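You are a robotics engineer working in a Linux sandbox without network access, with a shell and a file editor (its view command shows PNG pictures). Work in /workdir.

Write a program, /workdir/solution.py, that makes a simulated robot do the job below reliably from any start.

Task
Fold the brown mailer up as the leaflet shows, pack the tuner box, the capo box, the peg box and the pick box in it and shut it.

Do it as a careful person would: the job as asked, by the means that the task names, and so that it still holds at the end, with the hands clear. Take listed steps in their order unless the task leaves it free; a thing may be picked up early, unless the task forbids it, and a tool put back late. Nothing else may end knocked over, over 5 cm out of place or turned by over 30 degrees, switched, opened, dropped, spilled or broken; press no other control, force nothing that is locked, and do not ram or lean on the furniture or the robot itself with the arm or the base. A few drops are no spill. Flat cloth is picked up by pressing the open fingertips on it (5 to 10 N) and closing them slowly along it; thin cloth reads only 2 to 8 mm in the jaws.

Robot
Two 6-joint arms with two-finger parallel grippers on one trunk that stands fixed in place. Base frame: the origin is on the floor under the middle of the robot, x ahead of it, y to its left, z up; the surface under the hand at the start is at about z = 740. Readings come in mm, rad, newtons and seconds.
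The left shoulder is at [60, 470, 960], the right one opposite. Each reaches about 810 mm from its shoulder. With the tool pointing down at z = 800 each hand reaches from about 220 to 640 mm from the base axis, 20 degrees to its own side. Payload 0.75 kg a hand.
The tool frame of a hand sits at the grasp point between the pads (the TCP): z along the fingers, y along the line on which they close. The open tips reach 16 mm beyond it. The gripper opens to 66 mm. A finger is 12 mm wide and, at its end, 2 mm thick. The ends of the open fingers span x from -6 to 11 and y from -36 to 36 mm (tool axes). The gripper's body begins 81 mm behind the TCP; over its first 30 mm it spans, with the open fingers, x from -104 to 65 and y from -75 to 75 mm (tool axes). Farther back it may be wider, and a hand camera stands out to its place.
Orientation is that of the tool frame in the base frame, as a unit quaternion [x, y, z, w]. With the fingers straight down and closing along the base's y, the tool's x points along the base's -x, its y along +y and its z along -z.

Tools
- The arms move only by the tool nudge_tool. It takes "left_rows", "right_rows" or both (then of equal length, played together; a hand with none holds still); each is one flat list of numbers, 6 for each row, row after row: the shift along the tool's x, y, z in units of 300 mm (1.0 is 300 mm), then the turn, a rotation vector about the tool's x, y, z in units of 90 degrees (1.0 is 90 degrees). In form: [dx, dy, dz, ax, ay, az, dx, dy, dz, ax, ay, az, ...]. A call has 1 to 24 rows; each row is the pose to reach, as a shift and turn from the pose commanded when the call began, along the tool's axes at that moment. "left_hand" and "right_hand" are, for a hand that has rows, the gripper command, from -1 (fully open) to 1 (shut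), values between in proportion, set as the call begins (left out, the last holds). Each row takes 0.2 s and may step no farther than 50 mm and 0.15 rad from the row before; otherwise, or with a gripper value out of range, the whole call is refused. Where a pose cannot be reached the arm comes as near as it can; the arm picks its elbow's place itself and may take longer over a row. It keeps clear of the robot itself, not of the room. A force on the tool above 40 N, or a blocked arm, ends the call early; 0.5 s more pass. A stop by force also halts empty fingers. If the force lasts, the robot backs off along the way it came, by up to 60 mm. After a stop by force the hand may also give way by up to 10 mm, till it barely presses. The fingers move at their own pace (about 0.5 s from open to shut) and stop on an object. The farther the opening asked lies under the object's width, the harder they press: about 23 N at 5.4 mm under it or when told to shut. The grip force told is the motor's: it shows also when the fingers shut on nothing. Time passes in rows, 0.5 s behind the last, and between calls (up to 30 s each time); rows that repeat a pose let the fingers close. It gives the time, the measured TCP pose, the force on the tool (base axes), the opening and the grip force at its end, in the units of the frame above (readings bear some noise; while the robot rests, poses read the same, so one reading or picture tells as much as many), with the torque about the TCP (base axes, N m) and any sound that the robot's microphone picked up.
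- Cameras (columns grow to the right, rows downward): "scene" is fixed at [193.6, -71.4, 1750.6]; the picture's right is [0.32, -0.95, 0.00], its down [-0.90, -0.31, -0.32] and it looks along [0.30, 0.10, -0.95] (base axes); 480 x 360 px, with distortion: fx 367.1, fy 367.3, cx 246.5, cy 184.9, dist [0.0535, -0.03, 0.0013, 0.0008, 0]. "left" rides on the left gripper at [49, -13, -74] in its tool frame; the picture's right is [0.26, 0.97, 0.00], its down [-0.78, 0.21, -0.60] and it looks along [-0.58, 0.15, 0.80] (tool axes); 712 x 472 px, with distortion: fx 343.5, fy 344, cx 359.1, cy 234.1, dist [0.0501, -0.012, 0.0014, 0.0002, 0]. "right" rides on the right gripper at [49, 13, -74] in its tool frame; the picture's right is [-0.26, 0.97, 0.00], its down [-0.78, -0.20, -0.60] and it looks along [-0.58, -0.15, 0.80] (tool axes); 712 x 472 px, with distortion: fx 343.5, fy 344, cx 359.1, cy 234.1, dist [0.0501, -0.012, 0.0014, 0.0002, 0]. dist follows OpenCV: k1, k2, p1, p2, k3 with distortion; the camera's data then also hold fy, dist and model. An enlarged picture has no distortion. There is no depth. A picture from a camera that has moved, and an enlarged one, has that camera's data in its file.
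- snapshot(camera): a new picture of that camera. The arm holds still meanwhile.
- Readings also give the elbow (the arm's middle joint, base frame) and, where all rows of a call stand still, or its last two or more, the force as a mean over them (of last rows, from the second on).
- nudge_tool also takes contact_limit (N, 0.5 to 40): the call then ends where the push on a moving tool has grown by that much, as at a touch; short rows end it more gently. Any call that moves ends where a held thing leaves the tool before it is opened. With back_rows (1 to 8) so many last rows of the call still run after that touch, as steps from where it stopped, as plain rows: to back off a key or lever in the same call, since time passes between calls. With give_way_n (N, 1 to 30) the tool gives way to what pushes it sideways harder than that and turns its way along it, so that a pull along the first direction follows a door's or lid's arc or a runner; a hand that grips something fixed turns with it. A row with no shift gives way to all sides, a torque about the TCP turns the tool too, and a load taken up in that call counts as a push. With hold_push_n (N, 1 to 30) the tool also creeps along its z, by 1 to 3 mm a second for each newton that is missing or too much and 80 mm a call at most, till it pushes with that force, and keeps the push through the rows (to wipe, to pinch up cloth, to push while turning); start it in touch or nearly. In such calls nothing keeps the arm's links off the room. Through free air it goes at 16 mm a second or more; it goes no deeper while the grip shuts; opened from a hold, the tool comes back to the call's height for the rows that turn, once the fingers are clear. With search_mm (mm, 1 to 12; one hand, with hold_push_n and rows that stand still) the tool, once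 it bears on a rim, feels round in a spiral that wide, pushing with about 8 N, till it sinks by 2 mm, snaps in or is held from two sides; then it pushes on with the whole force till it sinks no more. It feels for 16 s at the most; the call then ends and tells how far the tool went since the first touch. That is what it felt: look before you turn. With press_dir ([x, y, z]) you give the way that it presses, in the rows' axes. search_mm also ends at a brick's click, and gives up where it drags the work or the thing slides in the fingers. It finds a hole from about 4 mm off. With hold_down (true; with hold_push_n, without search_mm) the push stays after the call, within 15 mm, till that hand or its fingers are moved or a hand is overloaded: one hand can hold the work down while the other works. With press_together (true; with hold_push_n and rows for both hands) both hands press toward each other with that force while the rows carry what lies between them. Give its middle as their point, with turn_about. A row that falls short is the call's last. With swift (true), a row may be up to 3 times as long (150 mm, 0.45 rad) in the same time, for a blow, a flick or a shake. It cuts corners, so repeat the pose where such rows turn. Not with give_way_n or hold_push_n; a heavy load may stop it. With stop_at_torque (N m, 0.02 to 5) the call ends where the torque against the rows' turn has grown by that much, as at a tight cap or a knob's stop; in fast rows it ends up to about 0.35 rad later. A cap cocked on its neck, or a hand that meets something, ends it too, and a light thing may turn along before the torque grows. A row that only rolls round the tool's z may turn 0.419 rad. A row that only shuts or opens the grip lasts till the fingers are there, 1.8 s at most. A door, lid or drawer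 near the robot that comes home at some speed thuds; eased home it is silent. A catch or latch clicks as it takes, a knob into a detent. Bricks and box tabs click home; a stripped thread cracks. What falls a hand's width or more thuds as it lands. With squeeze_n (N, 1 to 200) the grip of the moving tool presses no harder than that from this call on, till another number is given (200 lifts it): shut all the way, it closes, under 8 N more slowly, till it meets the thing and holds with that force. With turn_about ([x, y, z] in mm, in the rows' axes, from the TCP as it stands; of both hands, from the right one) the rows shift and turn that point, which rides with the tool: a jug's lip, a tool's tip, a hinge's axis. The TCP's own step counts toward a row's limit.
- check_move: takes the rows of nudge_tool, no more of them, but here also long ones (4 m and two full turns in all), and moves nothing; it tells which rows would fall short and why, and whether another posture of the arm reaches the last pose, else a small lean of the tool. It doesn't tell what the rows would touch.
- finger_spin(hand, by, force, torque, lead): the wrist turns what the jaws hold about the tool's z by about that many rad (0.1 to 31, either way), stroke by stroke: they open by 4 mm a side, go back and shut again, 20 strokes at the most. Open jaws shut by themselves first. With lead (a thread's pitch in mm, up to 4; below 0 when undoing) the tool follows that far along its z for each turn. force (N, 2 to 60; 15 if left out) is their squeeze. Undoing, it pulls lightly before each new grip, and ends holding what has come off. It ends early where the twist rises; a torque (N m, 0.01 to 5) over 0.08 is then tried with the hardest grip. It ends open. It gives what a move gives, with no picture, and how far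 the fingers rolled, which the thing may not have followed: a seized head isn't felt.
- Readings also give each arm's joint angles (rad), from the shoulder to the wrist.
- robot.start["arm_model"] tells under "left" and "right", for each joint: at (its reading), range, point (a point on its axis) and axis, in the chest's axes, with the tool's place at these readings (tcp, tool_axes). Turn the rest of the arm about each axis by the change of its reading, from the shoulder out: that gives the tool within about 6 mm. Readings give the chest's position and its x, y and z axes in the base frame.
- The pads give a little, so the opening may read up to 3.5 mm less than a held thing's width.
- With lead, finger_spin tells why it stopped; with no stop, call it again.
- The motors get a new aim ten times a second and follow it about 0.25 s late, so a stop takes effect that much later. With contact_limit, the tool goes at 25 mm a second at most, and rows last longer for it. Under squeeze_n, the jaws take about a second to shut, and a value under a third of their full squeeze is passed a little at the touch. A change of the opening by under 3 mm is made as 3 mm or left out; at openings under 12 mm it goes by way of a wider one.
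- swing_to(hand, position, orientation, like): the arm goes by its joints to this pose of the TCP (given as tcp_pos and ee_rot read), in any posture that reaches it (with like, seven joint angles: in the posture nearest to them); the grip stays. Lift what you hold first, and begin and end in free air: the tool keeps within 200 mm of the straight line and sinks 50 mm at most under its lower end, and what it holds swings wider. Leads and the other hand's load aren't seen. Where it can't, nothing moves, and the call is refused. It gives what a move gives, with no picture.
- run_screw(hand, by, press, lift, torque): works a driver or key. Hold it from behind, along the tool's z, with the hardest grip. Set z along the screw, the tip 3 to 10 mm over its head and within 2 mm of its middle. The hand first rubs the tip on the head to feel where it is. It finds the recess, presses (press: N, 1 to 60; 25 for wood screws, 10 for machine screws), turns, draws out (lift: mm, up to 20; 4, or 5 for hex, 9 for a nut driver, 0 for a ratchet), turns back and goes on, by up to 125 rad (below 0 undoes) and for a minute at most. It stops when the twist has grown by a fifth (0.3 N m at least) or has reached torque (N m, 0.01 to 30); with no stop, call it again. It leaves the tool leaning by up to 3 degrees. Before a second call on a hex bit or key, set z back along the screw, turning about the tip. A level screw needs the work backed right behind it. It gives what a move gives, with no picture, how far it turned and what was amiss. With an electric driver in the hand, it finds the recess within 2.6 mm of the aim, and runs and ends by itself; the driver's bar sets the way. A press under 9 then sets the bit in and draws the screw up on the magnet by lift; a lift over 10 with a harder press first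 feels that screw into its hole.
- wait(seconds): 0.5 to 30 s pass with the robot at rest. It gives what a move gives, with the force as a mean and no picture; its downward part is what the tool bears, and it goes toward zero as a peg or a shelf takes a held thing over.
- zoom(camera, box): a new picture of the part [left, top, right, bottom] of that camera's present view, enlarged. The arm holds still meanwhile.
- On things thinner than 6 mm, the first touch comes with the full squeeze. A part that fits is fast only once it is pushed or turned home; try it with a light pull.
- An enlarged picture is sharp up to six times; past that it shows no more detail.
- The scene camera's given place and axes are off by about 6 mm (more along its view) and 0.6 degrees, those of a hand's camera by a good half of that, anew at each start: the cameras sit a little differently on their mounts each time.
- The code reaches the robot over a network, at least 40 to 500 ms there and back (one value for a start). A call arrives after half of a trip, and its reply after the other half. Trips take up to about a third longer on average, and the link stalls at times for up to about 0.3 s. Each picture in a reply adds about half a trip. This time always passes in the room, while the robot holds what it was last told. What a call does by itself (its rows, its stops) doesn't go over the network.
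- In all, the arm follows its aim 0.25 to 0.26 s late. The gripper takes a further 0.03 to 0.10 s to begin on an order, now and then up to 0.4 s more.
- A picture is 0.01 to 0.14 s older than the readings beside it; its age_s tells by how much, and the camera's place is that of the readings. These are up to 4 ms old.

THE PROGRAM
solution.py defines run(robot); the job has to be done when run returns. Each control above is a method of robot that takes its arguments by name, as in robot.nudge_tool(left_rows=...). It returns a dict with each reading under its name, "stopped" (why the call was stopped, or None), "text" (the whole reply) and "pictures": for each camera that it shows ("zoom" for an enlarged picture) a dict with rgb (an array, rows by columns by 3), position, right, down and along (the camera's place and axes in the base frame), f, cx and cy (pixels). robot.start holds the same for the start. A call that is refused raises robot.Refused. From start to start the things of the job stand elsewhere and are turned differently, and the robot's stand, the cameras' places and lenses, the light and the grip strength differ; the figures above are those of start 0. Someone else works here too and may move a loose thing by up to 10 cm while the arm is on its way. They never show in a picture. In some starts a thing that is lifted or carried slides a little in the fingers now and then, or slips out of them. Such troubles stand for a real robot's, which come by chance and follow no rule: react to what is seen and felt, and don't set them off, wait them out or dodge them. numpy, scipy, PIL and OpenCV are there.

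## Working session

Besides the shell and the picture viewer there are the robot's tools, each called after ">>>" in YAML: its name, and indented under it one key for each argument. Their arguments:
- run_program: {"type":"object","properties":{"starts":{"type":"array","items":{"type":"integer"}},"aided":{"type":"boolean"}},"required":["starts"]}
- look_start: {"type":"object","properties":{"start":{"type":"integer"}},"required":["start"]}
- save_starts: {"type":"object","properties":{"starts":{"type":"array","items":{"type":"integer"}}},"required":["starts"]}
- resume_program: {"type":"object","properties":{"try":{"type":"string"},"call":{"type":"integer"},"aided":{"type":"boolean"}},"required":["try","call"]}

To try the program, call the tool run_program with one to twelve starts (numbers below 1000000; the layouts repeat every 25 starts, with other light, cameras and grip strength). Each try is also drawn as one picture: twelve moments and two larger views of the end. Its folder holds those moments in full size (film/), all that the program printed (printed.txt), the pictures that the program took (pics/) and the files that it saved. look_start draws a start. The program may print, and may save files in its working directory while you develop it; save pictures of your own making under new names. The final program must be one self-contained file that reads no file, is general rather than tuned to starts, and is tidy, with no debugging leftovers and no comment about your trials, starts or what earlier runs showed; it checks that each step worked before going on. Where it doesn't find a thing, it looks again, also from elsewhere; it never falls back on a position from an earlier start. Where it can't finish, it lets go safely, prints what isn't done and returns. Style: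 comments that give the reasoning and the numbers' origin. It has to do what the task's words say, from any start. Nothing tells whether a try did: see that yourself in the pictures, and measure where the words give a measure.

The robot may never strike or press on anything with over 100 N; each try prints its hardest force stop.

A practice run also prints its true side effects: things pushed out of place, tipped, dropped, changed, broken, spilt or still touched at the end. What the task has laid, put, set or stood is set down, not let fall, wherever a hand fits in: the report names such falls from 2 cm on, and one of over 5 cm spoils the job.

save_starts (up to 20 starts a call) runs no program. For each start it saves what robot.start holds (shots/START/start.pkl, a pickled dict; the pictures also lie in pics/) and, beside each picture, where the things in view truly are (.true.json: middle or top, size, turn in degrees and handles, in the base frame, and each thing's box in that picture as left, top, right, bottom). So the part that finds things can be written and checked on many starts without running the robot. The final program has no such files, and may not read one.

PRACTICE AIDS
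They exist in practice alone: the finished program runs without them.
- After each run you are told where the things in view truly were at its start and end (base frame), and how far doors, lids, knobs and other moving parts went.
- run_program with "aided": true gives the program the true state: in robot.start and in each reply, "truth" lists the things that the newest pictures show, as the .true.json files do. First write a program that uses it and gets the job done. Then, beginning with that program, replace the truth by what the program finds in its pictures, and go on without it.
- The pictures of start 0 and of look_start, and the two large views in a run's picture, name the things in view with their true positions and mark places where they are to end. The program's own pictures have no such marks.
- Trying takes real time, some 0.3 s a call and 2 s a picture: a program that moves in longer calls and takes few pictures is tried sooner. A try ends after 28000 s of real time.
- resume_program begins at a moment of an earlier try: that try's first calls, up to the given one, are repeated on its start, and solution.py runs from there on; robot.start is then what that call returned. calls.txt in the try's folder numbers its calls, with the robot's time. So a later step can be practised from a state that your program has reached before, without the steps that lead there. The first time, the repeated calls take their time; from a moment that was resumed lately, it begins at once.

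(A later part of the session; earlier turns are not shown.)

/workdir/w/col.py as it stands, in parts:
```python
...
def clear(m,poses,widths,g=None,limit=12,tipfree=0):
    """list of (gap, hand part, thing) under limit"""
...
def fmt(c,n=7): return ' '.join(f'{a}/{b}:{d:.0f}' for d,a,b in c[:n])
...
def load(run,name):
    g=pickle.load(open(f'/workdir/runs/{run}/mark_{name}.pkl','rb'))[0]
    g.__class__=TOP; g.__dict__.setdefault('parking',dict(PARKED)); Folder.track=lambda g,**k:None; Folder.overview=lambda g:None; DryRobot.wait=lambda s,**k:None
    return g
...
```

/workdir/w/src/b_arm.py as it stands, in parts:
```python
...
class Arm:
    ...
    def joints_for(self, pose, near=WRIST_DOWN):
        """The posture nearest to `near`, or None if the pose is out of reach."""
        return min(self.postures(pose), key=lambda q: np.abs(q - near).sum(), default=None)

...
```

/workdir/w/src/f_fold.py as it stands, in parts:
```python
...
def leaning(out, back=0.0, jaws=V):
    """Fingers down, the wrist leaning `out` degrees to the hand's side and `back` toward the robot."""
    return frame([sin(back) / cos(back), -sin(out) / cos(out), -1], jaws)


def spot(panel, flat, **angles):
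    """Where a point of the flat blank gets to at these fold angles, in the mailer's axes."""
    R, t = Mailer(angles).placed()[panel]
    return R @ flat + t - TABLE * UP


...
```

```bash
cd /workdir/w; cat > t2.py <<'E'
from col import *
g=load('073_start3','place_for_sides'); g.mailer.update(front=85,back=84)
def pose(wall,angle,h,r,out,back,jaws,gap=3):
    ear=wall+'earL'; u=(WALL_U+h)*(1 if wall=='back' else -1)
    at=spot(ear,np.array([u,EAR_V+r,-CARD/2-gap]),**{wall:g.mailer[wall],ear:angle})
    return g.at(LEFT,at,leaning(out,back,jaws))
def test(wall,h,r,leans,jaws,**st):
    A,O,B=np.array(leans).T; q=None; print(wall,h,leans,st)
    for a in (-22,0,20,40,60,90,120,146):
        p=pose(wall,a,h,r,np.interp(a,A,O),np.interp(a,A,B),jaws,12 if a<0 else 3)
        q=g.arm[LEFT].joints_for(p,WRIST_DOWN if q is None else q)
        c=clear(g.mailer.but(**{wall+'earL':max(a,-10)},**st),{LEFT:p},{LEFT:0},None,13,14)
        c=[x for x in c if not(x[1][1]=='f' and x[2] in('table','floor','outerL'))]
        print('  ',a,fmt(c,5),'X' if q is None else 'q4=%.2f'%q[4] if abs(q[4])<.35 else '')
test('back',15,42,((0,50,-25),(45,52,0),(110,42,33),(150,36,38)),-V,frontearL=-15)
test('back',15,42,((0,45,-28),(45,48,-5),(110,45,33),(150,42,40)),U,frontearL=-15)
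test('front',14,42,((0,42,20),(70,46,2),(150,45,-5)),U,backearL=86)
E
python t2.py
```

```text
back 15 ((0, 50, -25), (45, 52, 0), (110, 42, 33), (150, 36, 38)) {'frontearL': -15}
   -22 Lf+/backearL:9 Lf-/backearL:9 Lbar/table:10 
   0 Lf+/backearL:-4 Lf-/backearL:3 Lbar/table:12 
   20 Lf+/backearL:-3 Lf-/backearL:7 Lbar/table:12 
   40 Lf+/backearL:2 Lf-/backearL:12 
   60 Lf+/backearL:5 
   90 Lf+/backearL:8 
   120 Lf+/backearL:6 Lf-/backearL:12 Lf+/front:12 q4=-0.34
   146 Ldummy/frontearL:2 Lf+/backearL:9 Lf-/backearL:10 Lcam/wingL:12 q4=-0.27
back 15 ((0, 45, -28), (45, 48, -5), (110, 45, 33), (150, 42, 40)) {'frontearL': -15}
   -22 Lf-/backearL:11 
   0 Lf-/backearL:-3 Lf+/backearL:7 
   20 Lf-/backearL:-3 Lf+/backearL:6 
   40 Lf-/backearL:-1 Lf+/backearL:6 
   60 Lf-/backearL:2 Lf+/backearL:5 
   90 Lf+/backearL:7 Lf-/backearL:7 
   120 Lbar/frontearL:1 Lf+/backearL:10 Lcam/innerL:10 Lcam/topL:10 
   146 Lbar/frontearL:-9 Lbar/front:1 Lf+/backearL:8 Lcam/outerL:9 Lmotor/frontearL:11 
front 14 ((0, 42, 20), (70, 46, 2), (150, 45, -5)) {'backearL': 86}
   -22 Lf+/frontearL:8 
   0 Lf+/frontearL:-5 Lf-/frontearL:7 
   20 Lf+/frontearL:-4 Lf-/frontearL:6 
   40 Lf+/frontearL:-2 Lf-/frontearL:5 
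   60 Lf+/frontearL:2 Lf-/frontearL:6 
   90 Lf+/frontearL:8 Lf-/frontearL:8 Lbar/wingL:9 Lf+/backearL:11 
   120 Lf-/frontearL:2 Lbar/wingL:2 Lf+/backearL:6 Lf+/frontearL:7 
   146 Lf-/frontearL:-1 Lf-/front:6 Lf+/frontearL:7 Lf+/backearL:10 Lbar/wingL:10 
```

```bash
cd /workdir; ls; ls w w/src; wc -l w/src/*.py; cat w/src/a_geom.py w/src/b_arm.py
```

```text
pics
runs
shots
solution.py
start0
w
w:
__pycache__
a.png
b.png
bak
base.py
cache
col.py
dev.py
dv.py
fits.pkl
flat.py
kin.py
lg.sh
m0.png
m1.png
m2.png
mo.py
model.py
mont.py
rig.py
src
t1.py
t2.py
t3.py
t4.py
t5.py
t6.py
tb.py
top.py

w/src:
__pycache__
a_geom.py
b_arm.py
c_model.py
d_see.py
e_look.py
f_fold.py
g_sides.py
h_boxes.py
i_lid.py
j_job.py
   67 w/src/a_geom.py
  311 w/src/b_arm.py
   93 w/src/c_model.py
  213 w/src/d_see.py
  190 w/src/e_look.py
  257 w/src/f_fold.py
  199 w/src/g_sides.py
  258 w/src/h_boxes.py
  144 w/src/i_lid.py
   89 w/src/j_job.py
 1821 total
import re
from collections import namedtuple

import numpy as np
import cv2
from scipy.interpolate import interp1d
from scipy.ndimage import map_coordinates
from scipy.optimize import least_squares
from scipy.spatial.transform import Rotation

# --------------------------------------------------------------------------
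# Small geometry helpers. Lengths are in mm throughout.
# --------------------------------------------------------------------------
TABLE = 740.0                          # height of the table top, from the task
UP = np.array([0.0, 0.0, 1.0])
MIRROR = np.diag([1.0, -1.0, 1.0])
LEFT, RIGHT = 1, -1                    # a side is the sign of y
HAND = {LEFT: 'left', RIGHT: 'right'}


class Trouble(Exception):
    """A step could not be done; the text says which."""


def sin(deg):
    return np.sin(np.radians(deg))


def cos(deg):
    return np.cos(np.radians(deg))


def unit(v):
    v = np.asarray(v, float)
    return v / np.linalg.norm(v)


def rot(v):
    """Rotation matrix of a rotation vector."""
    return cv2.Rodrigues(np.asarray(v, float))[0]


def rotvec(R):
    return Rotation.from_matrix(R).as_rotvec()


def rot_y(a):
    c, s = np.cos(a), np.sin(a)
    return np.array([[c, 0, s], [0, 1, 0], [-s, 0, c]])


def rot_z(a):
    c, s = np.cos(a), np.sin(a)
    return np.array([[c, -s, 0], [s, c, 0], [0, 0, 1]])


def wrap(a):
    return (a + np.pi) % (2 * np.pi) - np.pi


def frame(z, y):
    """Tool axes with the fingers along z, closing as nearly along y as can be."""
    z = unit(z)
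    y = unit(y - z * np.dot(y, z))
    return np.column_stack([np.cross(y, z), y, z])


from a_geom import *
# --------------------------------------------------------------------------
# Kinematics. Link lengths and ranges are those of robot.start["arm_model"];
# its third joint never moves and is left out.
# --------------------------------------------------------------------------
LOW = np.array([-3.054, -1.815, 0.035, -3.054, -1.832, -3.054])
HIGH = np.array([3.054, 1.222, 3.107, 3.054, 2.199, 3.054])
WRIST_DOWN = np.array([0, 0, 0, 0, 1.5, 0])      # picks the unflipped wrist
DOWN = frame(-UP, [0, 1, 0])

# A joint stops short of its aim by its friction (rad), and sags by its load
# (rad per mm of lever). Both are added to every command, which brings the
# fingertips from about 8 mm to about 1.5 mm of the wanted path.
FRICTION = np.array([2.7, 11.5, 6.5, 2.5, 2.5, 2.5]) * 1e-3
SAG = np.array([0, 38, 24, 25, 25, 0]) * 1e-6
# Stiffness of the joints (N mm per rad), from the force read against their lag.
STIFFNESS = np.array([65, 200, 190, 15, 45, 10]) * 1e3
NO_PUSH = np.zeros(3)


def shoulder(side):
    return np.array([60.0, 470.0 * side, 960.0])


def chain(side, q):
    """Points on the joint axes, the axes, and the pose of the TCP."""
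    s, top = -side, shoulder(side)
    waist = rot_z(s * q[0])
    upper = waist @ rot_y(q[1])
    fore = upper @ rot_y(q[2])
    rolled = fore @ rot_z(s * q[3])
    tool = rolled @ rot_y(q[4]) @ rot_z(s * q[5])
    elbow = top + upper @ [60, 0, 300]
    wrist = elbow + 300 * fore[:, 2]
    points = np.array([top, top, elbow, elbow, wrist, wrist])
    axes = np.array([s * UP, waist[:, 1], waist[:, 1], s * fore[:, 2], rolled[:, 1], s * tool[:, 2]])
    return points, axes, wrist + 200 * tool[:, 2], tool


def forward(side, q):
    return chain(side, q)[2:]


def postures(side, p, R):
    """Both wrist postures that give the pose, with the elbow up."""
    s, w = -side, p - 200 * R[:, 2] - shoulder(side)
    upper, bend = np.hypot(60, 300), np.arctan2(60, 300)
    c = (w @ w - upper ** 2 - 300 ** 2) / (600 * upper)
    if abs(c) > 1:
        return []
    e = np.arccos(c)
    q0 = np.arctan2(w[1], w[0])
    q1 = np.arctan2(np.hypot(w[0], w[1]), w[2]) - np.arctan2(300 * np.sin(e), upper + 300 * c) - bend
    M = (rot_z(q0) @ rot_y(q1 + e + bend)).T @ R
    q3, q4, q5 = np.arctan2(M[1, 2], M[0, 2]), np.arccos(np.clip(M[2, 2], -1, 1)), np.arctan2(M[2, 1], -M[2, 0])
    return [np.array([s * q0, q1, e + bend, s * q3, q4, s * q5]),
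            np.array([s * q0, q1, e + bend, wrap(s * q3 + np.pi), -q4, wrap(s * q5 + np.pi)])]


def lead(side, q, push=NO_PUSH):
    """How far the command has to lead the joints to bear the arm's weight and push (N) with the fingertips."""
    points, axes, tcp, tool = chain(side, q)
    load = np.array([tcp, points[4], tcp, tcp, tcp, tcp])
    return (SAG * np.cross(axes, load - points)[:, 2]
            + np.cross(axes, tcp + 16 * tool[:, 2] - points) @ push / STIFFNESS)


def joint_line(start, end, count=60):
    """Joints turning evenly, but the two rolls wait while the wrist is stretched: there a pose doesn't tell them apart."""
    line = np.linspace(start, end, count)
    progress = np.r_[0, np.cumsum(np.clip(np.abs(line[1:, 4]) - 0.2, 1e-3, 0.3))]
    line[:, [3, 5]] = start[[3, 5]] + np.outer(progress / progress[-1], (end - start)[[3, 5]])
    return line


# What calibration finds for an arm, and how large each part may be: joint zeros
# (rad), the shoulder's place (mm) and lean (rad), the camera's place and turn.
ERROR_SPREAD = np.array([0.02, 0.01, 0.015, 0.05, 0.04, 0.05, 3, 3, 3, 0.007, 0.007,
                         3, 3, 3, 0.005, 0.005, 0.005])


Pose = namedtuple('Pose', 'p R push', defaults=[NO_PUSH])
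PARKED = {side: Pose(np.array([290.0, 390.0 * side, 1010.0]), DOWN) for side in HAND}
ASIDE = {side: Pose(np.array([140.0, 700.0 * side, 1000.0]), rot_z(1.0 * side) @ DOWN) for side in HAND}


def between(a, b, t):
    a, b = Pose(*a), Pose(*b)
    return Pose(a.p + t * (b.p - a.p), a.R @ rot(t * rotvec(a.R.T @ b.R)), a.push + t * (b.push - a.push))


def steps_between(a, b, step, turn):
    """Rows needed at `step` mm, `turn` rad and 6 N a row."""
    a, b = Pose(*a), Pose(*b)
    return 1 + int(max(np.linalg.norm(b.p - a.p) / step, np.linalg.norm(rotvec(a.R.T @ b.R)) / turn,
                       np.linalg.norm(b.push - a.push) / 6))


def moved(pose, by, push=NO_PUSH):
    return Pose(pose[0] + by, pose[1], push)


def withdrawn(pose, by):
    """The pose drawn back along the fingers."""
    return moved(pose, -by * pose[1][:, 2])


class Arm:
    """One arm: its readings, its last command and its calibration."""

    def __init__(self, side, start):
        self.side, self.name = side, HAND[side]
        self.errors = np.zeros(len(ERROR_SPREAD))
        self.read(start)
        self.wanted = self.q.copy()             # what the joints should read
        self.push = NO_PUSH
        self.command = self.q + lead(side, self.q)
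        self.in_step = False                    # is `command` known exactly?
        picture = start['pictures'][self.name]
        p, R = forward(side, self.q)
        view = np.column_stack([picture['right'], picture['down'], picture['along']])
        self.mount = R.T @ (picture['position'] - p), Rotation.from_matrix(R.T @ view).as_matrix()

    def read(self, reply):
        """Take the readings; the TCP reading refines the rounded joint angles."""
        q = np.delete(np.array(reply[self.name + '_joint angles']), 2)
        p = np.array(reply[self.name + '_tcp_pos'])
        R = Rotation.from_quat(reply[self.name + '_ee_rot']).as_matrix()
        points, axes, tcp, tool = chain(self.side, q)
        J = np.vstack([np.cross(axes, tcp - points).T, 100 * axes.T, 30 * np.eye(6)])
        miss = np.r_[p - tcp, 100 * rotvec(R @ tool.T), np.zeros(6)]
        self.q = q + np.linalg.lstsq(J, miss, rcond=None)[0]
        self.width, self.squeeze = reply[self.name + '_width'], reply[self.name + '_grip_force']
        self.force = np.array(reply[self.name + '_wrist_force'])

    def pose(self, q=None, errors=None):
        """Where the TCP truly is at these joint readings (by default the present ones)."""
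        errors = self.errors if errors is None else errors
        p, R = forward(self.side, (self.q if q is None else q) + errors[:6])
        lean, top = rot([*errors[9:11], 0]), shoulder(self.side)
        return lean @ (p - top) + top + errors[6:9], lean @ R

    def aim(self):
        """Where the TCP was last sent."""
        return Pose(*self.pose(self.wanted), self.push)

    def postures(self, pose):
        """All joint readings within range that put the TCP at a true pose."""
        lean, top = rot([*self.errors[9:11], 0]).T, shoulder(self.side)
        found = postures(self.side, lean @ (pose[0] - top - self.errors[6:9]) + top, lean @ pose[1])
        found = [q - self.errors[:6] for q in found]
        return [q for q in found if (q > LOW + 0.03).all() and (q < HIGH - 0.03).all()]

    def joints_for(self, pose, near=WRIST_DOWN):
        """The posture nearest to `near`, or None if the pose is out of reach."""
        return min(self.postures(pose), key=lambda q: np.abs(q - near).sum(), default=None)

    def follow(self, q, pose):
        """The joints at a pose close to that of q."""
        found = self.joints_for(pose, q)
        if found is None or np.abs(found - q).max() > 1:
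            raise Trouble('the %s hand cannot reach %s' % (self.name, np.round(pose[0])))
        return found

    def can_follow(self, q, way):
        """Can the arm go straight through these poses, when it is at the first with the joints q?"""
        try:
            for a, b in zip(way, way[1:]):
                for t in np.linspace(0, 1, 1 + steps_between(a, b, 15, 0.07))[1:]:
                    q = self.follow(q, between(a, b, t))
        except Trouble:
            return False
        return True

    def posture_for(self, way):
        """The nearest posture at the first pose from which the arm can follow all the others, or None."""
        starts = sorted(self.postures(way[0]), key=lambda q: np.abs(q - self.wanted).sum() + abs(q[3]))
        return next((q for q in starts if self.can_follow(q, way)), None)

    def camera(self, picture, q=None, errors=None):
        """The picture with its camera put where it truly was."""
        errors = self.errors if errors is None else errors
        p, R = self.pose(q, errors)
        view = R @ rot(errors[14:]) @ self.mount[1]
        return dict(picture, position=p + R @ (self.mount[0] + errors[11:14]),
                    right=view[:, 0], down=view[:, 1], along=view[:, 2])


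class Arms:
    """Moves both arms along true paths. A `ways` maps a side to its poses."""

    def __init__(self, robot):
        self.robot = robot
        self.arm = {side: Arm(side, robot.start) for side in HAND}
        self.heard = []
        # A scene camera that stands far to one side looks through that arm's parking place.
        eye = robot.start['pictures']['scene']['position']
        self.parking = {side: ASIDE[side] if eye[1] * side > 400 else PARKED[side] for side in HAND}

    def take(self, reply):
        for arm in self.arm.values():
            arm.read(reply)
        self.heard += re.findall(r'\w+', ' '.join(re.findall(r'heard: (.*)', reply['text'])))
        return reply

    def synchronise(self, arm):
        """Rows count from the last command, which is never reported; swing_to sets it outright."""
        p, R = forward(arm.side, arm.command)
        try:
            self.take(self.robot.swing_to(hand=arm.name, position=p.tolist(), orientation=Rotation.from_matrix(R).as_quat().tolist(),
                                          like=np.insert(arm.command, 2, 0).tolist()))
            arm.in_step = True
        except self.robot.Refused:
            arm.in_step = False

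    def send(self, paths, **options):
        """Run paths of (joints, push), one entry a row. Returns the rows done and why it stopped, or None."""
        count = max(len(path) for path in paths.values())
        plans = {}
        for side, path in paths.items():
            path = [(self.arm[side].wanted, self.arm[side].push), *path, *[path[-1]] * (count + 2 - len(path))]
            aims = np.array([q + lead(side, q, push) for q, push in path])
            way = np.clip(np.diff(aims, axis=0) / 3e-4, -1, 1)
            way[-2] = way[-3]                   # push till the joints are there, then relax
            plans[side] = [(*step, aim + FRICTION * w) for step, aim, w in zip(path[1:], aims[1:], way)]
        for part in np.array_split(np.arange(count + 2), (count + 25) // 24):
            for side, plan in plans.items():
                arm = self.arm[side]
                p0, R0 = forward(side, arm.command)
                poses = [forward(side, plan[i][2]) for i in part]
                rows = [np.r_[R0.T @ (p - p0) / 300, rotvec(R0.T @ R) / (np.pi / 2)] for p, R in poses]
                options[arm.name + '_rows'] = np.concatenate(rows).tolist()
            reply = self.take(self.robot.nudge_tool(**options))
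            stopped = reply['stopped'] or ('out of reach' in reply['text'] and 'a row fell short')
            if stopped:
                for arm in self.arm.values():   # a stop drops the commands of both arms
                    arm.wanted, arm.push, arm.command = arm.q, NO_PUSH, arm.q + lead(arm.side, arm.q)
                for arm in self.arm.values():
                    self.synchronise(arm)
                row = re.search(r'row (\d+)', stopped)
                return part[0] + (int(row.group(1)) - 1 if row else 0), stopped
            for side, plan in plans.items():
                self.arm[side].wanted, self.arm[side].push, self.arm[side].command = plan[part[-1]]
        return count, None

    def play(self, paths, jaws=None, **options):
        """Like send, but goes on after a force stop that happens on the path.

        The force read includes up to 20 N of joint friction, so a firm press can trip the limit."""
        for side, width in (jaws or {}).items():
            options[HAND[side] + '_hand'] = float(np.clip(1 - width / 33, -1, 1))
        holding = {side: [(arm.wanted, arm.push)] for side, arm in self.arm.items() if arm.push.any()}
        for _ in range(3):
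            done, stopped = self.send(paths, **options)
            if not stopped:
                return
            paths = {side: path[max(0, min(done - 1, len(path) - 1)):] for side, path in {**holding, **paths}.items()}
            off = max(np.linalg.norm(forward(side, path[0][0])[0] - forward(side, self.arm[side].q)[0]) for side, path in paths.items())
            if 'left the tool' in stopped and off < 25:
                continue                        # a panel that springs away from the jaws counts as lost, too
            if 'force' not in stopped or off > 15 or not holding and not any(path[0][1].any() for path in paths.values()):
                break
            paths = {side: [(path[0][0], 0.4 * path[0][1])] + [(q, 0.85 * push) for q, push in path] for side, path in paths.items()}
        raise Trouble('the move was stopped: ' + stopped)

    def move(self, ways, step=10.0, turn=0.07, **options):
        """Go straight through the poses, `step` mm and `turn` rad a row at most."""
        now = {side: self.arm[side].aim() for side in ways}
        paths = {side: [(self.arm[side].wanted, self.arm[side].push)] for side in ways}
        for k in range(max(len(way) for way in ways.values())):
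            goal = {side: way[min(k, len(way) - 1)] for side, way in ways.items()}
            n = max(steps_between(now[side], goal[side], step, turn) for side in ways)
            for side, path in paths.items():
                for t in np.arange(1, n + 1) / n:
                    pose = between(now[side], goal[side], t)
                    path.append((self.arm[side].follow(path[-1][0], pose), pose.push))
            now = goal
        self.play({side: path[1:] for side, path in paths.items()}, **options)

    def free_line(self, arm, goal):
        return joint_line(arm.wanted, goal)

    def swing(self, ways, **options):
        """Go through free air to the first pose of each way, in a posture that allows the rest of it."""
        goals = {side: self.arm[side].posture_for(way) for side, way in ways.items()}
        for side, q in goals.items():
            if q is None:
                raise Trouble('the %s hand cannot work at %s' % (HAND[side], np.round(ways[side][0][0])))
        lines = {side: self.free_line(self.arm[side], q) for side, q in goals.items()}
        # A row may step 50 mm and 0.15 rad; the rest is left for the friction term.
        rows = 0
        for side, line in lines.items():
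            poses = [forward(side, q) for q in line]
            rows = np.maximum(rows, [max(np.linalg.norm(a[0] - b[0]) / 32, np.linalg.norm(rotvec(a[1].T @ b[1])) / 0.11, jump / 0.2)
                                     for a, b, jump in zip(poses, poses[1:], np.abs(np.diff(line, axis=0)).max(1))])
        rows = np.r_[0, np.cumsum(rows + 1e-6)]
        at = np.linspace(0, rows[-1], 2 + int(rows[-1]))[1:]
        self.play({side: [(q, NO_PUSH) for q in interp1d(rows, line, axis=0)(at)] for side, line in lines.items()}, **options)
        for side, q in goals.items():
            arm = self.arm[side]
            if not arm.in_step or np.abs(arm.q - q).max() > 0.5:
                self.synchronise(arm)

    def grip(self, jaws, **options):
        """Set the openings (mm) and give the fingers time to get there."""
        self.play({side: [(self.arm[side].wanted, self.arm[side].push)] * 3 for side in jaws}, jaws, **options)

    def park(self, *sides):
        """Take the hands up and out of the scene camera's view of the work."""
        self.swing({side: [self.parking[side]] for side in sides or HAND})
```

```bash
cd /workdir; cat w/src/c_model.py w/src/d_see.py
```

```text
from b_arm import *
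# --------------------------------------------------------------------------
# The mailer. Its own axes: origin in the middle of the floor panel, u toward
# the lid, v to the left, z up from the table. The outlines were measured on
# pictures of the flat blank. A fold angle is 0 when flat, 90 when made.
# --------------------------------------------------------------------------
CARD = 3.0                     # thickness
HINGE_Z = CARD / 2             # creases lie in the card's middle plane
WALL_U = 55.5                  # creases of the front and back wall
EAR_V, OUTER_V, TOP_V, INNER_V, EDGE_V = 90.0, 93.3, 150.4, 157.0, 211.3
LID_U, FLAP_U, WING_V = 112.3, 218.5, 82.1
TAG = {LEFT: 'L', RIGHT: 'R'}


def make_panels():
    """name -> (parent, point on the crease, crease axis, flat outline)."""
    def flip(points, su, sv):
        return [(su * u, sv * v) for u, v in points]

    def strip(u0, u1, v0, v1):
        return [(-u0, v0), (u0, v0), (u1, v1), (-u1, v1)]

    notch = [(-112 + 11 * sin(a), 11 * cos(a)) for a in range(0, 181, 45)]
    flap = [(FLAP_U, 76.8), (249.5, 76.8), (259.5, 74.1), (266.8, 66.8), (269.5, 56.8)]
    ear = [(58.8, EAR_V), (58.8, 137), (62, 140.2), (94.5, 140.2), (108, 116), (110.5, EAR_V)]
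    wing = [(114.8, WING_V), (118, 95), (128, 108), (143, 120), (160, 129.2), (196, 129.2), (212.5, WING_V)]
    panels = {
        'floor': (None, None, None, strip(WALL_U, WALL_U, -OUTER_V, OUTER_V)),
        'front': ('floor', (-WALL_U, 0), (0, 1),
                  [(-WALL_U, -EAR_V), (-WALL_U, EAR_V), (-112, EAR_V)] + notch + [(-112, -EAR_V)]),
        'back': ('floor', (WALL_U, 0), (0, -1), [(WALL_U, -EAR_V), (WALL_U, EAR_V), (LID_U, EAR_V), (LID_U, -EAR_V)]),
        'lid': ('back', (LID_U, 0), (0, -1), [(LID_U, -WING_V), (LID_U, WING_V), (FLAP_U, WING_V), (FLAP_U, -WING_V)]),
        'flap': ('lid', (FLAP_U, 0), (0, -1), flap + flip(flap[::-1], 1, -1)),
    }
    for s, t in TAG.items():
        panels['backear' + t] = ('back', (0, EAR_V * s), (s, 0), flip(ear, 1, s))
        panels['frontear' + t] = ('front', (0, EAR_V * s), (s, 0), flip(ear, -1, s))
        panels['outer' + t] = ('floor', (0, OUTER_V * s), (s, 0), strip(56.5, 56.5, OUTER_V * s, TOP_V * s))
        panels['top' + t] = ('outer' + t, (0, TOP_V * s), (s, 0), strip(53, 52.6, TOP_V * s, INNER_V * s))
        panels['inner' + t] = ('top' + t, (0, INNER_V * s), (s, 0), strip(52.6, 49.6, INNER_V * s, EDGE_V * s))
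        panels['wing' + t] = ('lid', (0, WING_V * s), (s, 0), flip(wing, 1, s))
    return panels


PANELS = make_panels()


class Mailer(dict):
    """The mailer's state: x, y (mm) and yaw (degrees) of its floor, how far the floor is
    tipped up about its front crease, and every fold angle."""

    def __missing__(self, name):
        return 0.0

    def but(self, **changes):
        return Mailer(self, **changes)

    def axes(self):
        return rot_z(np.radians(self['yaw'])) @ rot_y(-np.radians(self['tipped']))

    def point(self, uvz):
        front = np.array([self['x'] - WALL_U * cos(self['yaw']), self['y'] - WALL_U * sin(self['yaw']), TABLE])
        return (np.asarray(uvz, float) + [WALL_U, 0, 0]) @ self.axes().T + front

    def local(self, p):
        return (p - self.point([0, 0, 0])) @ self.axes()

    def placed(self):
        """name -> (R, t) that take flat coordinates, z from the middle plane, to the room."""
        out = {'floor': (self.axes(), self.point([0, 0, HINGE_Z]))}
        for name, (parent, at, axis, _) in PANELS.items():
            if parent:
                R, t = out[parent]
                fold, at = rot(np.radians(self[name]) * np.array([*axis, 0.0])), np.array([*at, 0.0])
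                out[name] = R @ fold, t + R @ (at - fold @ at)
        return out

    def tcp(self, side, uvz, R, tip, push=NO_PUSH):
        """The TCP pose that puts the tool point `tip` at uvz.

        All is given as for the left hand, and mirrored for the right one."""
        p = np.asarray(uvz, float) - R @ tip
        if side == RIGHT:
            p, R, push = MIRROR @ p, MIRROR @ R @ MIRROR, MIRROR @ push
        return Pose(self.point(p), self.axes() @ R, self.axes() @ push)

    def riding(self, side, panel, uv, R, tip, push=NO_PUSH):
        """Like tcp, but the place and R are given on a panel of the flat blank and fold with it."""
        turn, shift = self.placed()[panel + TAG[side] * (panel not in PANELS)]
        flip = np.eye(3) if side == LEFT else MIRROR
        return Pose(turn @ flip @ (np.array([*uv, 0.0]) - R @ tip) + shift, turn @ flip @ R @ flip, push)


from c_model import *
# --------------------------------------------------------------------------
# Seeing the mailer. Its faces are brown; the table is grey and its cut edges
# are nearly black, so red minus blue drops to nothing along its outline.
# --------------------------------------------------------------------------


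def project(camera, points):
    d = np.asarray(points, float) - camera['position']
    z = np.maximum(d @ camera['along'], 1.0)
    x, y = d @ camera['right'] / z, d @ camera['down'] / z
    if camera.get('dist') is not None:
        k1, k2, p1, p2, k3 = camera['dist']
        r2 = np.minimum(x * x + y * y, 3.0)
        g = 1 + k1 * r2 + k2 * r2 ** 2 + k3 * r2 ** 3
        x, y = (x * g + 2 * p1 * x * y + p2 * (r2 + 2 * x * x),
                y * g + p1 * (r2 + 2 * y * y) + 2 * p2 * x * y)
    return np.stack([camera['f'] * x + camera['cx'], camera.get('fy', camera['f']) * y + camera['cy']], -1)


def view_axes(camera):
    return np.column_stack([camera['right'], camera['down'], camera['along']])


def shifted(camera, by):
    """The camera moved by by[:3] (mm) and turned by by[3:] (rad)."""
    view = rot(by[3:]) @ view_axes(camera)
    return dict(camera, position=camera['position'] + by[:3], right=view[:, 0], down=view[:, 1], along=view[:, 2])


def sample(image, pixels, outside=0.0):
    return map_coordinates(image, [pixels[..., 1], pixels[..., 0]], order=1, cval=outside)


def table_colour(rgb):
    """The table is the commonest of the bright things that are least brown."""
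    f = cv2.GaussianBlur(rgb.astype(np.float32), (0, 0), 1.5)
    grey, warmth = f.mean(2), np.log((f[..., 0] + 4) / (f[..., 2] + 4))
    bright = grey > 0.6 * np.percentile(grey, 90)
    return np.median(f[bright & (warmth < np.percentile(warmth[bright], 10) + 0.1)], 0)


class Sight:
    """A picture with its true camera, its colours taken relative to the table's."""

    def __init__(self, camera, white=None):
        self.camera = camera
        white = table_colour(camera['rgb']) if white is None else white
        self.colour = cv2.GaussianBlur(camera['rgb'].astype(np.float32), (0, 0), 0.7) / white.astype(np.float32)
        self.brown = self.colour[..., 0] - self.colour[..., 2]
        # The arms are the only broad dark grey things; what they hide counts neither way.
        dark = (self.colour.mean(2) < 0.42) & (self.brown < 0.05)
        arms = cv2.morphologyEx(dark.astype(np.uint8), cv2.MORPH_OPEN, np.ones((9, 9), np.uint8))
        self.brown[cv2.dilate(arms, np.ones((7, 7), np.uint8)) > 0] = np.nan


def make_marks(spacing=4.0):
    """Points along all panel borders: panel number, flat place, outward normal."""
    marks, fences = [], []
    for number, (_, _, _, outline) in enumerate(PANELS.values()):
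        outline = np.array(outline, np.float32)
        if cv2.contourArea(outline, True) < 0:
            outline = outline[::-1]
        for a, b in zip(outline, np.roll(outline, -1, 0)):
            length = np.linalg.norm(b - a)
            t, n = (b - a) / length, int((length - 3) / spacing)
            marks += [(number, *(a + t * (1.5 + (k + 0.5) / n * (length - 3))), 0, t[1], -t[0], 0) for k in range(n)]
        hull = cv2.convexHull(outline)[:, 0].astype(float)
        sides = np.roll(hull, -1, 0) - hull
        normals = sides[:, ::-1] * [1, -1] / np.linalg.norm(sides, axis=1)[:, None]
        fences.append((normals, (normals * hull).sum(1)))
    marks = np.array(marks, float)
    return marks[:, 0].astype(int), marks[:, 1:4], marks[:, 4:7], fences


MARK_PANEL, MARK_AT, MARK_OUT, FENCES = make_marks()


def panel_poses(mailer):
    placed = mailer.placed().values()
    return np.array([R for R, _ in placed]), np.array([t for _, t in placed])


def first_hit(poses, eye, targets):
    """For rays from the eye: how far along (1 is the target) a card face is met, and whose."""
    nearest, whose = np.full(len(targets), np.inf), np.full(len(targets), -1)
    for number, (R, t, (normals, limits)) in enumerate(zip(*poses, FENCES)):
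        start, ray = (eye - t) @ R, (targets - eye) @ R
        far = (np.sign(start[2]) * CARD / 2 - start[2]) / (ray[:, 2] + 1e-12)
        hit = (far > 0) & (far < nearest) & ((start[:2] + far[:, None] * ray[:, :2]) @ normals.T < limits).all(1)
        nearest[hit], whose[hit] = far[hit], number
    return nearest, whose


class Border:
    """The marks at which a camera sees a brown face end, for one state of the mailer."""

    def __init__(self, mailer, camera):
        poses = panel_poses(mailer)
        R, t = poses[0][MARK_PANEL], poses[1][MARK_PANEL]
        eye, normal = camera['position'], R[:, :, 2]
        flat = MARK_AT + np.outer(np.sign(((eye - t) * normal).sum(1)), UP) * CARD / 2
        at, out = np.einsum('nij,nj->ni', R, flat) + t, np.einsum('nij,nj->ni', R, MARK_OUT)
        distance = np.linalg.norm(at - eye, axis=1)
        ray, pixel = (at - eye) / distance[:, None], distance / camera['f']
        across = np.cross(np.cross(normal, out), ray)
        across /= np.linalg.norm(across, axis=1)[:, None]
        across *= np.sign((across * out).sum(1))[:, None]
        step = across * pixel[:, None]
        seen = (first_hit(poses, eye, at - 0.5 * step)[1] == MARK_PANEL) & (first_hit(poses, eye, at - 3 * step)[1] >= 0)
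        # Just outside there has to be no other face, or else the panel's own dark cut edge.
        band = -CARD * np.sign(flat[:, 2]) * (normal * across).sum(1) / pixel
        beyond = np.minimum(first_hit(poses, eye, at + step)[0], first_hit(poses, eye, at + 3 * step)[0])
        keep = seen & (np.isinf(beyond) | (band > 1.8) & ((beyond - 1) * distance > 6))
        self.panel, self.flat, self.at = MARK_PANEL[keep], flat[keep], at[keep]
        self.pixels = project(camera, self.at)
        self.normals = project(camera, self.at + step[keep]) - self.pixels
        along = project(camera, self.at + np.cross(normal, out)[keep]) - self.pixels
        along /= np.linalg.norm(along, axis=1)[:, None]
        self.normals -= along * (self.normals * along).sum(1)[:, None]
        self.normals /= np.linalg.norm(self.normals, axis=1)[:, None]

    def points(self, mailer):
        R, t = panel_poses(mailer)
        return np.einsum('nij,nj->ni', R[self.panel], self.flat) + t[self.panel]

    def match(self, sight, reach):
        """Search `reach` pixels either way. Returns the pixels found, which were, and which were in view."""
        steps = np.arange(-reach - 2, reach + 2.01, 0.5)
        brown = sample(sight.brown, self.pixels[:, None] + steps[None, :, None] * self.normals[:, None], np.nan)
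        inner, outer = brown[:, :-8], np.minimum(brown[:, 8:], brown[:, 6:-2])
        drop = np.nan_to_num(brown[:, 2:-6] - brown[:, 6:-2])
        score = drop * ((outer < 0.55 * inner) & (inner > 0.05)) * (1 - 0.3 * (steps[4:-4] / reach) ** 2)
        rows, best = np.arange(len(score)), score.argmax(1)
        k = np.clip(best, 1, score.shape[1] - 2)
        a, b, c = drop[rows, k - 1], drop[rows, k], drop[rows, k + 1]
        offset = steps[4 + k] + 0.5 * np.clip((a - c) / (2 * (a - 2 * b + c) - 1e-9), -1, 1)
        found = (k == best) & (score[rows, k] > 0.025)
        return self.pixels + offset[:, None] * self.normals, found, np.isfinite(brown[:, len(steps) // 2])


def robust_step(misses, x, spread, scale):
    """One Gauss-Newton step on pixel misses, with a prior of the given spread round 0."""
    e = misses(x)
    J = np.column_stack([(misses(x + d) - e) / d.sum() for d in np.diag(spread * 0.01)])
    weights = 1 / (1 + (e / scale) ** 2)
    H = J.T @ (J * weights[:, None]) + np.diag(spread ** -2.0)
    return x - np.linalg.solve(H, J.T @ (weights * e) + x / spread ** 2), H


def locate_camera(sight, mailer):
    """Where a camera stood, from its view of the flat blank: (camera, information matrix) or None."""
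    told = sight.camera
    # An arm's pose is off by up to 6 degrees: first try picture shifts and rolls that large.
    mask = cv2.GaussianBlur(np.nan_to_num(np.clip(sight.brown / 0.2, 0, 1) * 2 - 1), (0, 0), 3)
    shifts = np.mgrid[-60:61:6, -60:61:6].reshape(2, -1).T
    best, x = -np.inf, np.zeros(6)
    for roll in np.radians(np.arange(-8, 9, 2)):
        border = Border(mailer, shifted(told, np.r_[0, 0, 0, roll * told['along']]))
        at = border.pixels + shifts[:, None]
        score = (sample(mask, at - 5 * border.normals) - sample(mask, at + 5 * border.normals)).sum(1)
        if score.max() > best:
            best, (du, dv) = score.max(), 0.85 * shifts[score.argmax()] / told['f']
            x[3:] = roll * told['along'] + dv * told['right'] - du * told['down']
    for reach in (20, 12, 8, 5, 4, 3):
        border = Border(mailer, shifted(told, x))
        pixels, found, in_view = border.match(sight, reach)
        if found.sum() < 60:
            return None

        def misses(by):
            return ((project(shifted(told, by), border.at) - pixels) * border.normals).sum(1)[found]

        for _ in range(3):
            x, H = robust_step(misses, x, np.array([15, 15, 15, 0.1, 0.1, 0.1]), max(0.7, reach / 6))
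    if (np.abs(misses(x)) < 1).sum() < 0.7 * in_view.sum():
        return None
    return shifted(told, x), H


def refine(sights, mailer, spread, reaches=(8, 5, 3, 3)):
    """Fit the named parts of the state; `spread` tells how far each may be off."""
    names, x = list(spread), np.zeros(len(spread))

    def state(by):
        return mailer.but(**{name: mailer[name] + d for name, d in zip(names, by)})

    for reach in reaches:
        borders = [Border(state(x), sight.camera) for sight in sights]
        matches = [border.match(sight, reach) for border, sight in zip(borders, sights)]

        def misses(by):
            return np.concatenate([((project(s.camera, b.points(state(by))) - m[0]) * b.normals).sum(1)[m[1]]
                                   for s, b, m in zip(sights, borders, matches)])

        for _ in range(2):
            x, _ = robust_step(misses, x, np.array(list(spread.values()), float), max(0.7, reach / 5))
    return state(x)


def agreement(sights, mailer, names=PANELS):
    """How many border marks of these panels are in view, and the share of them that is seen in place."""
    numbers = [list(PANELS).index(name) for name in names]
    hits = total = 0
    for sight in sights:
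        border = Border(mailer, sight.camera)
        pixels, found, in_view = border.match(sight, 3)
        mine = np.isin(border.panel, numbers) & in_view
        hits += (mine & found & (np.linalg.norm(pixels - border.pixels, axis=1) < 1.5)).sum()
        total += mine.sum()
    return total, hits / max(total, 1)
```

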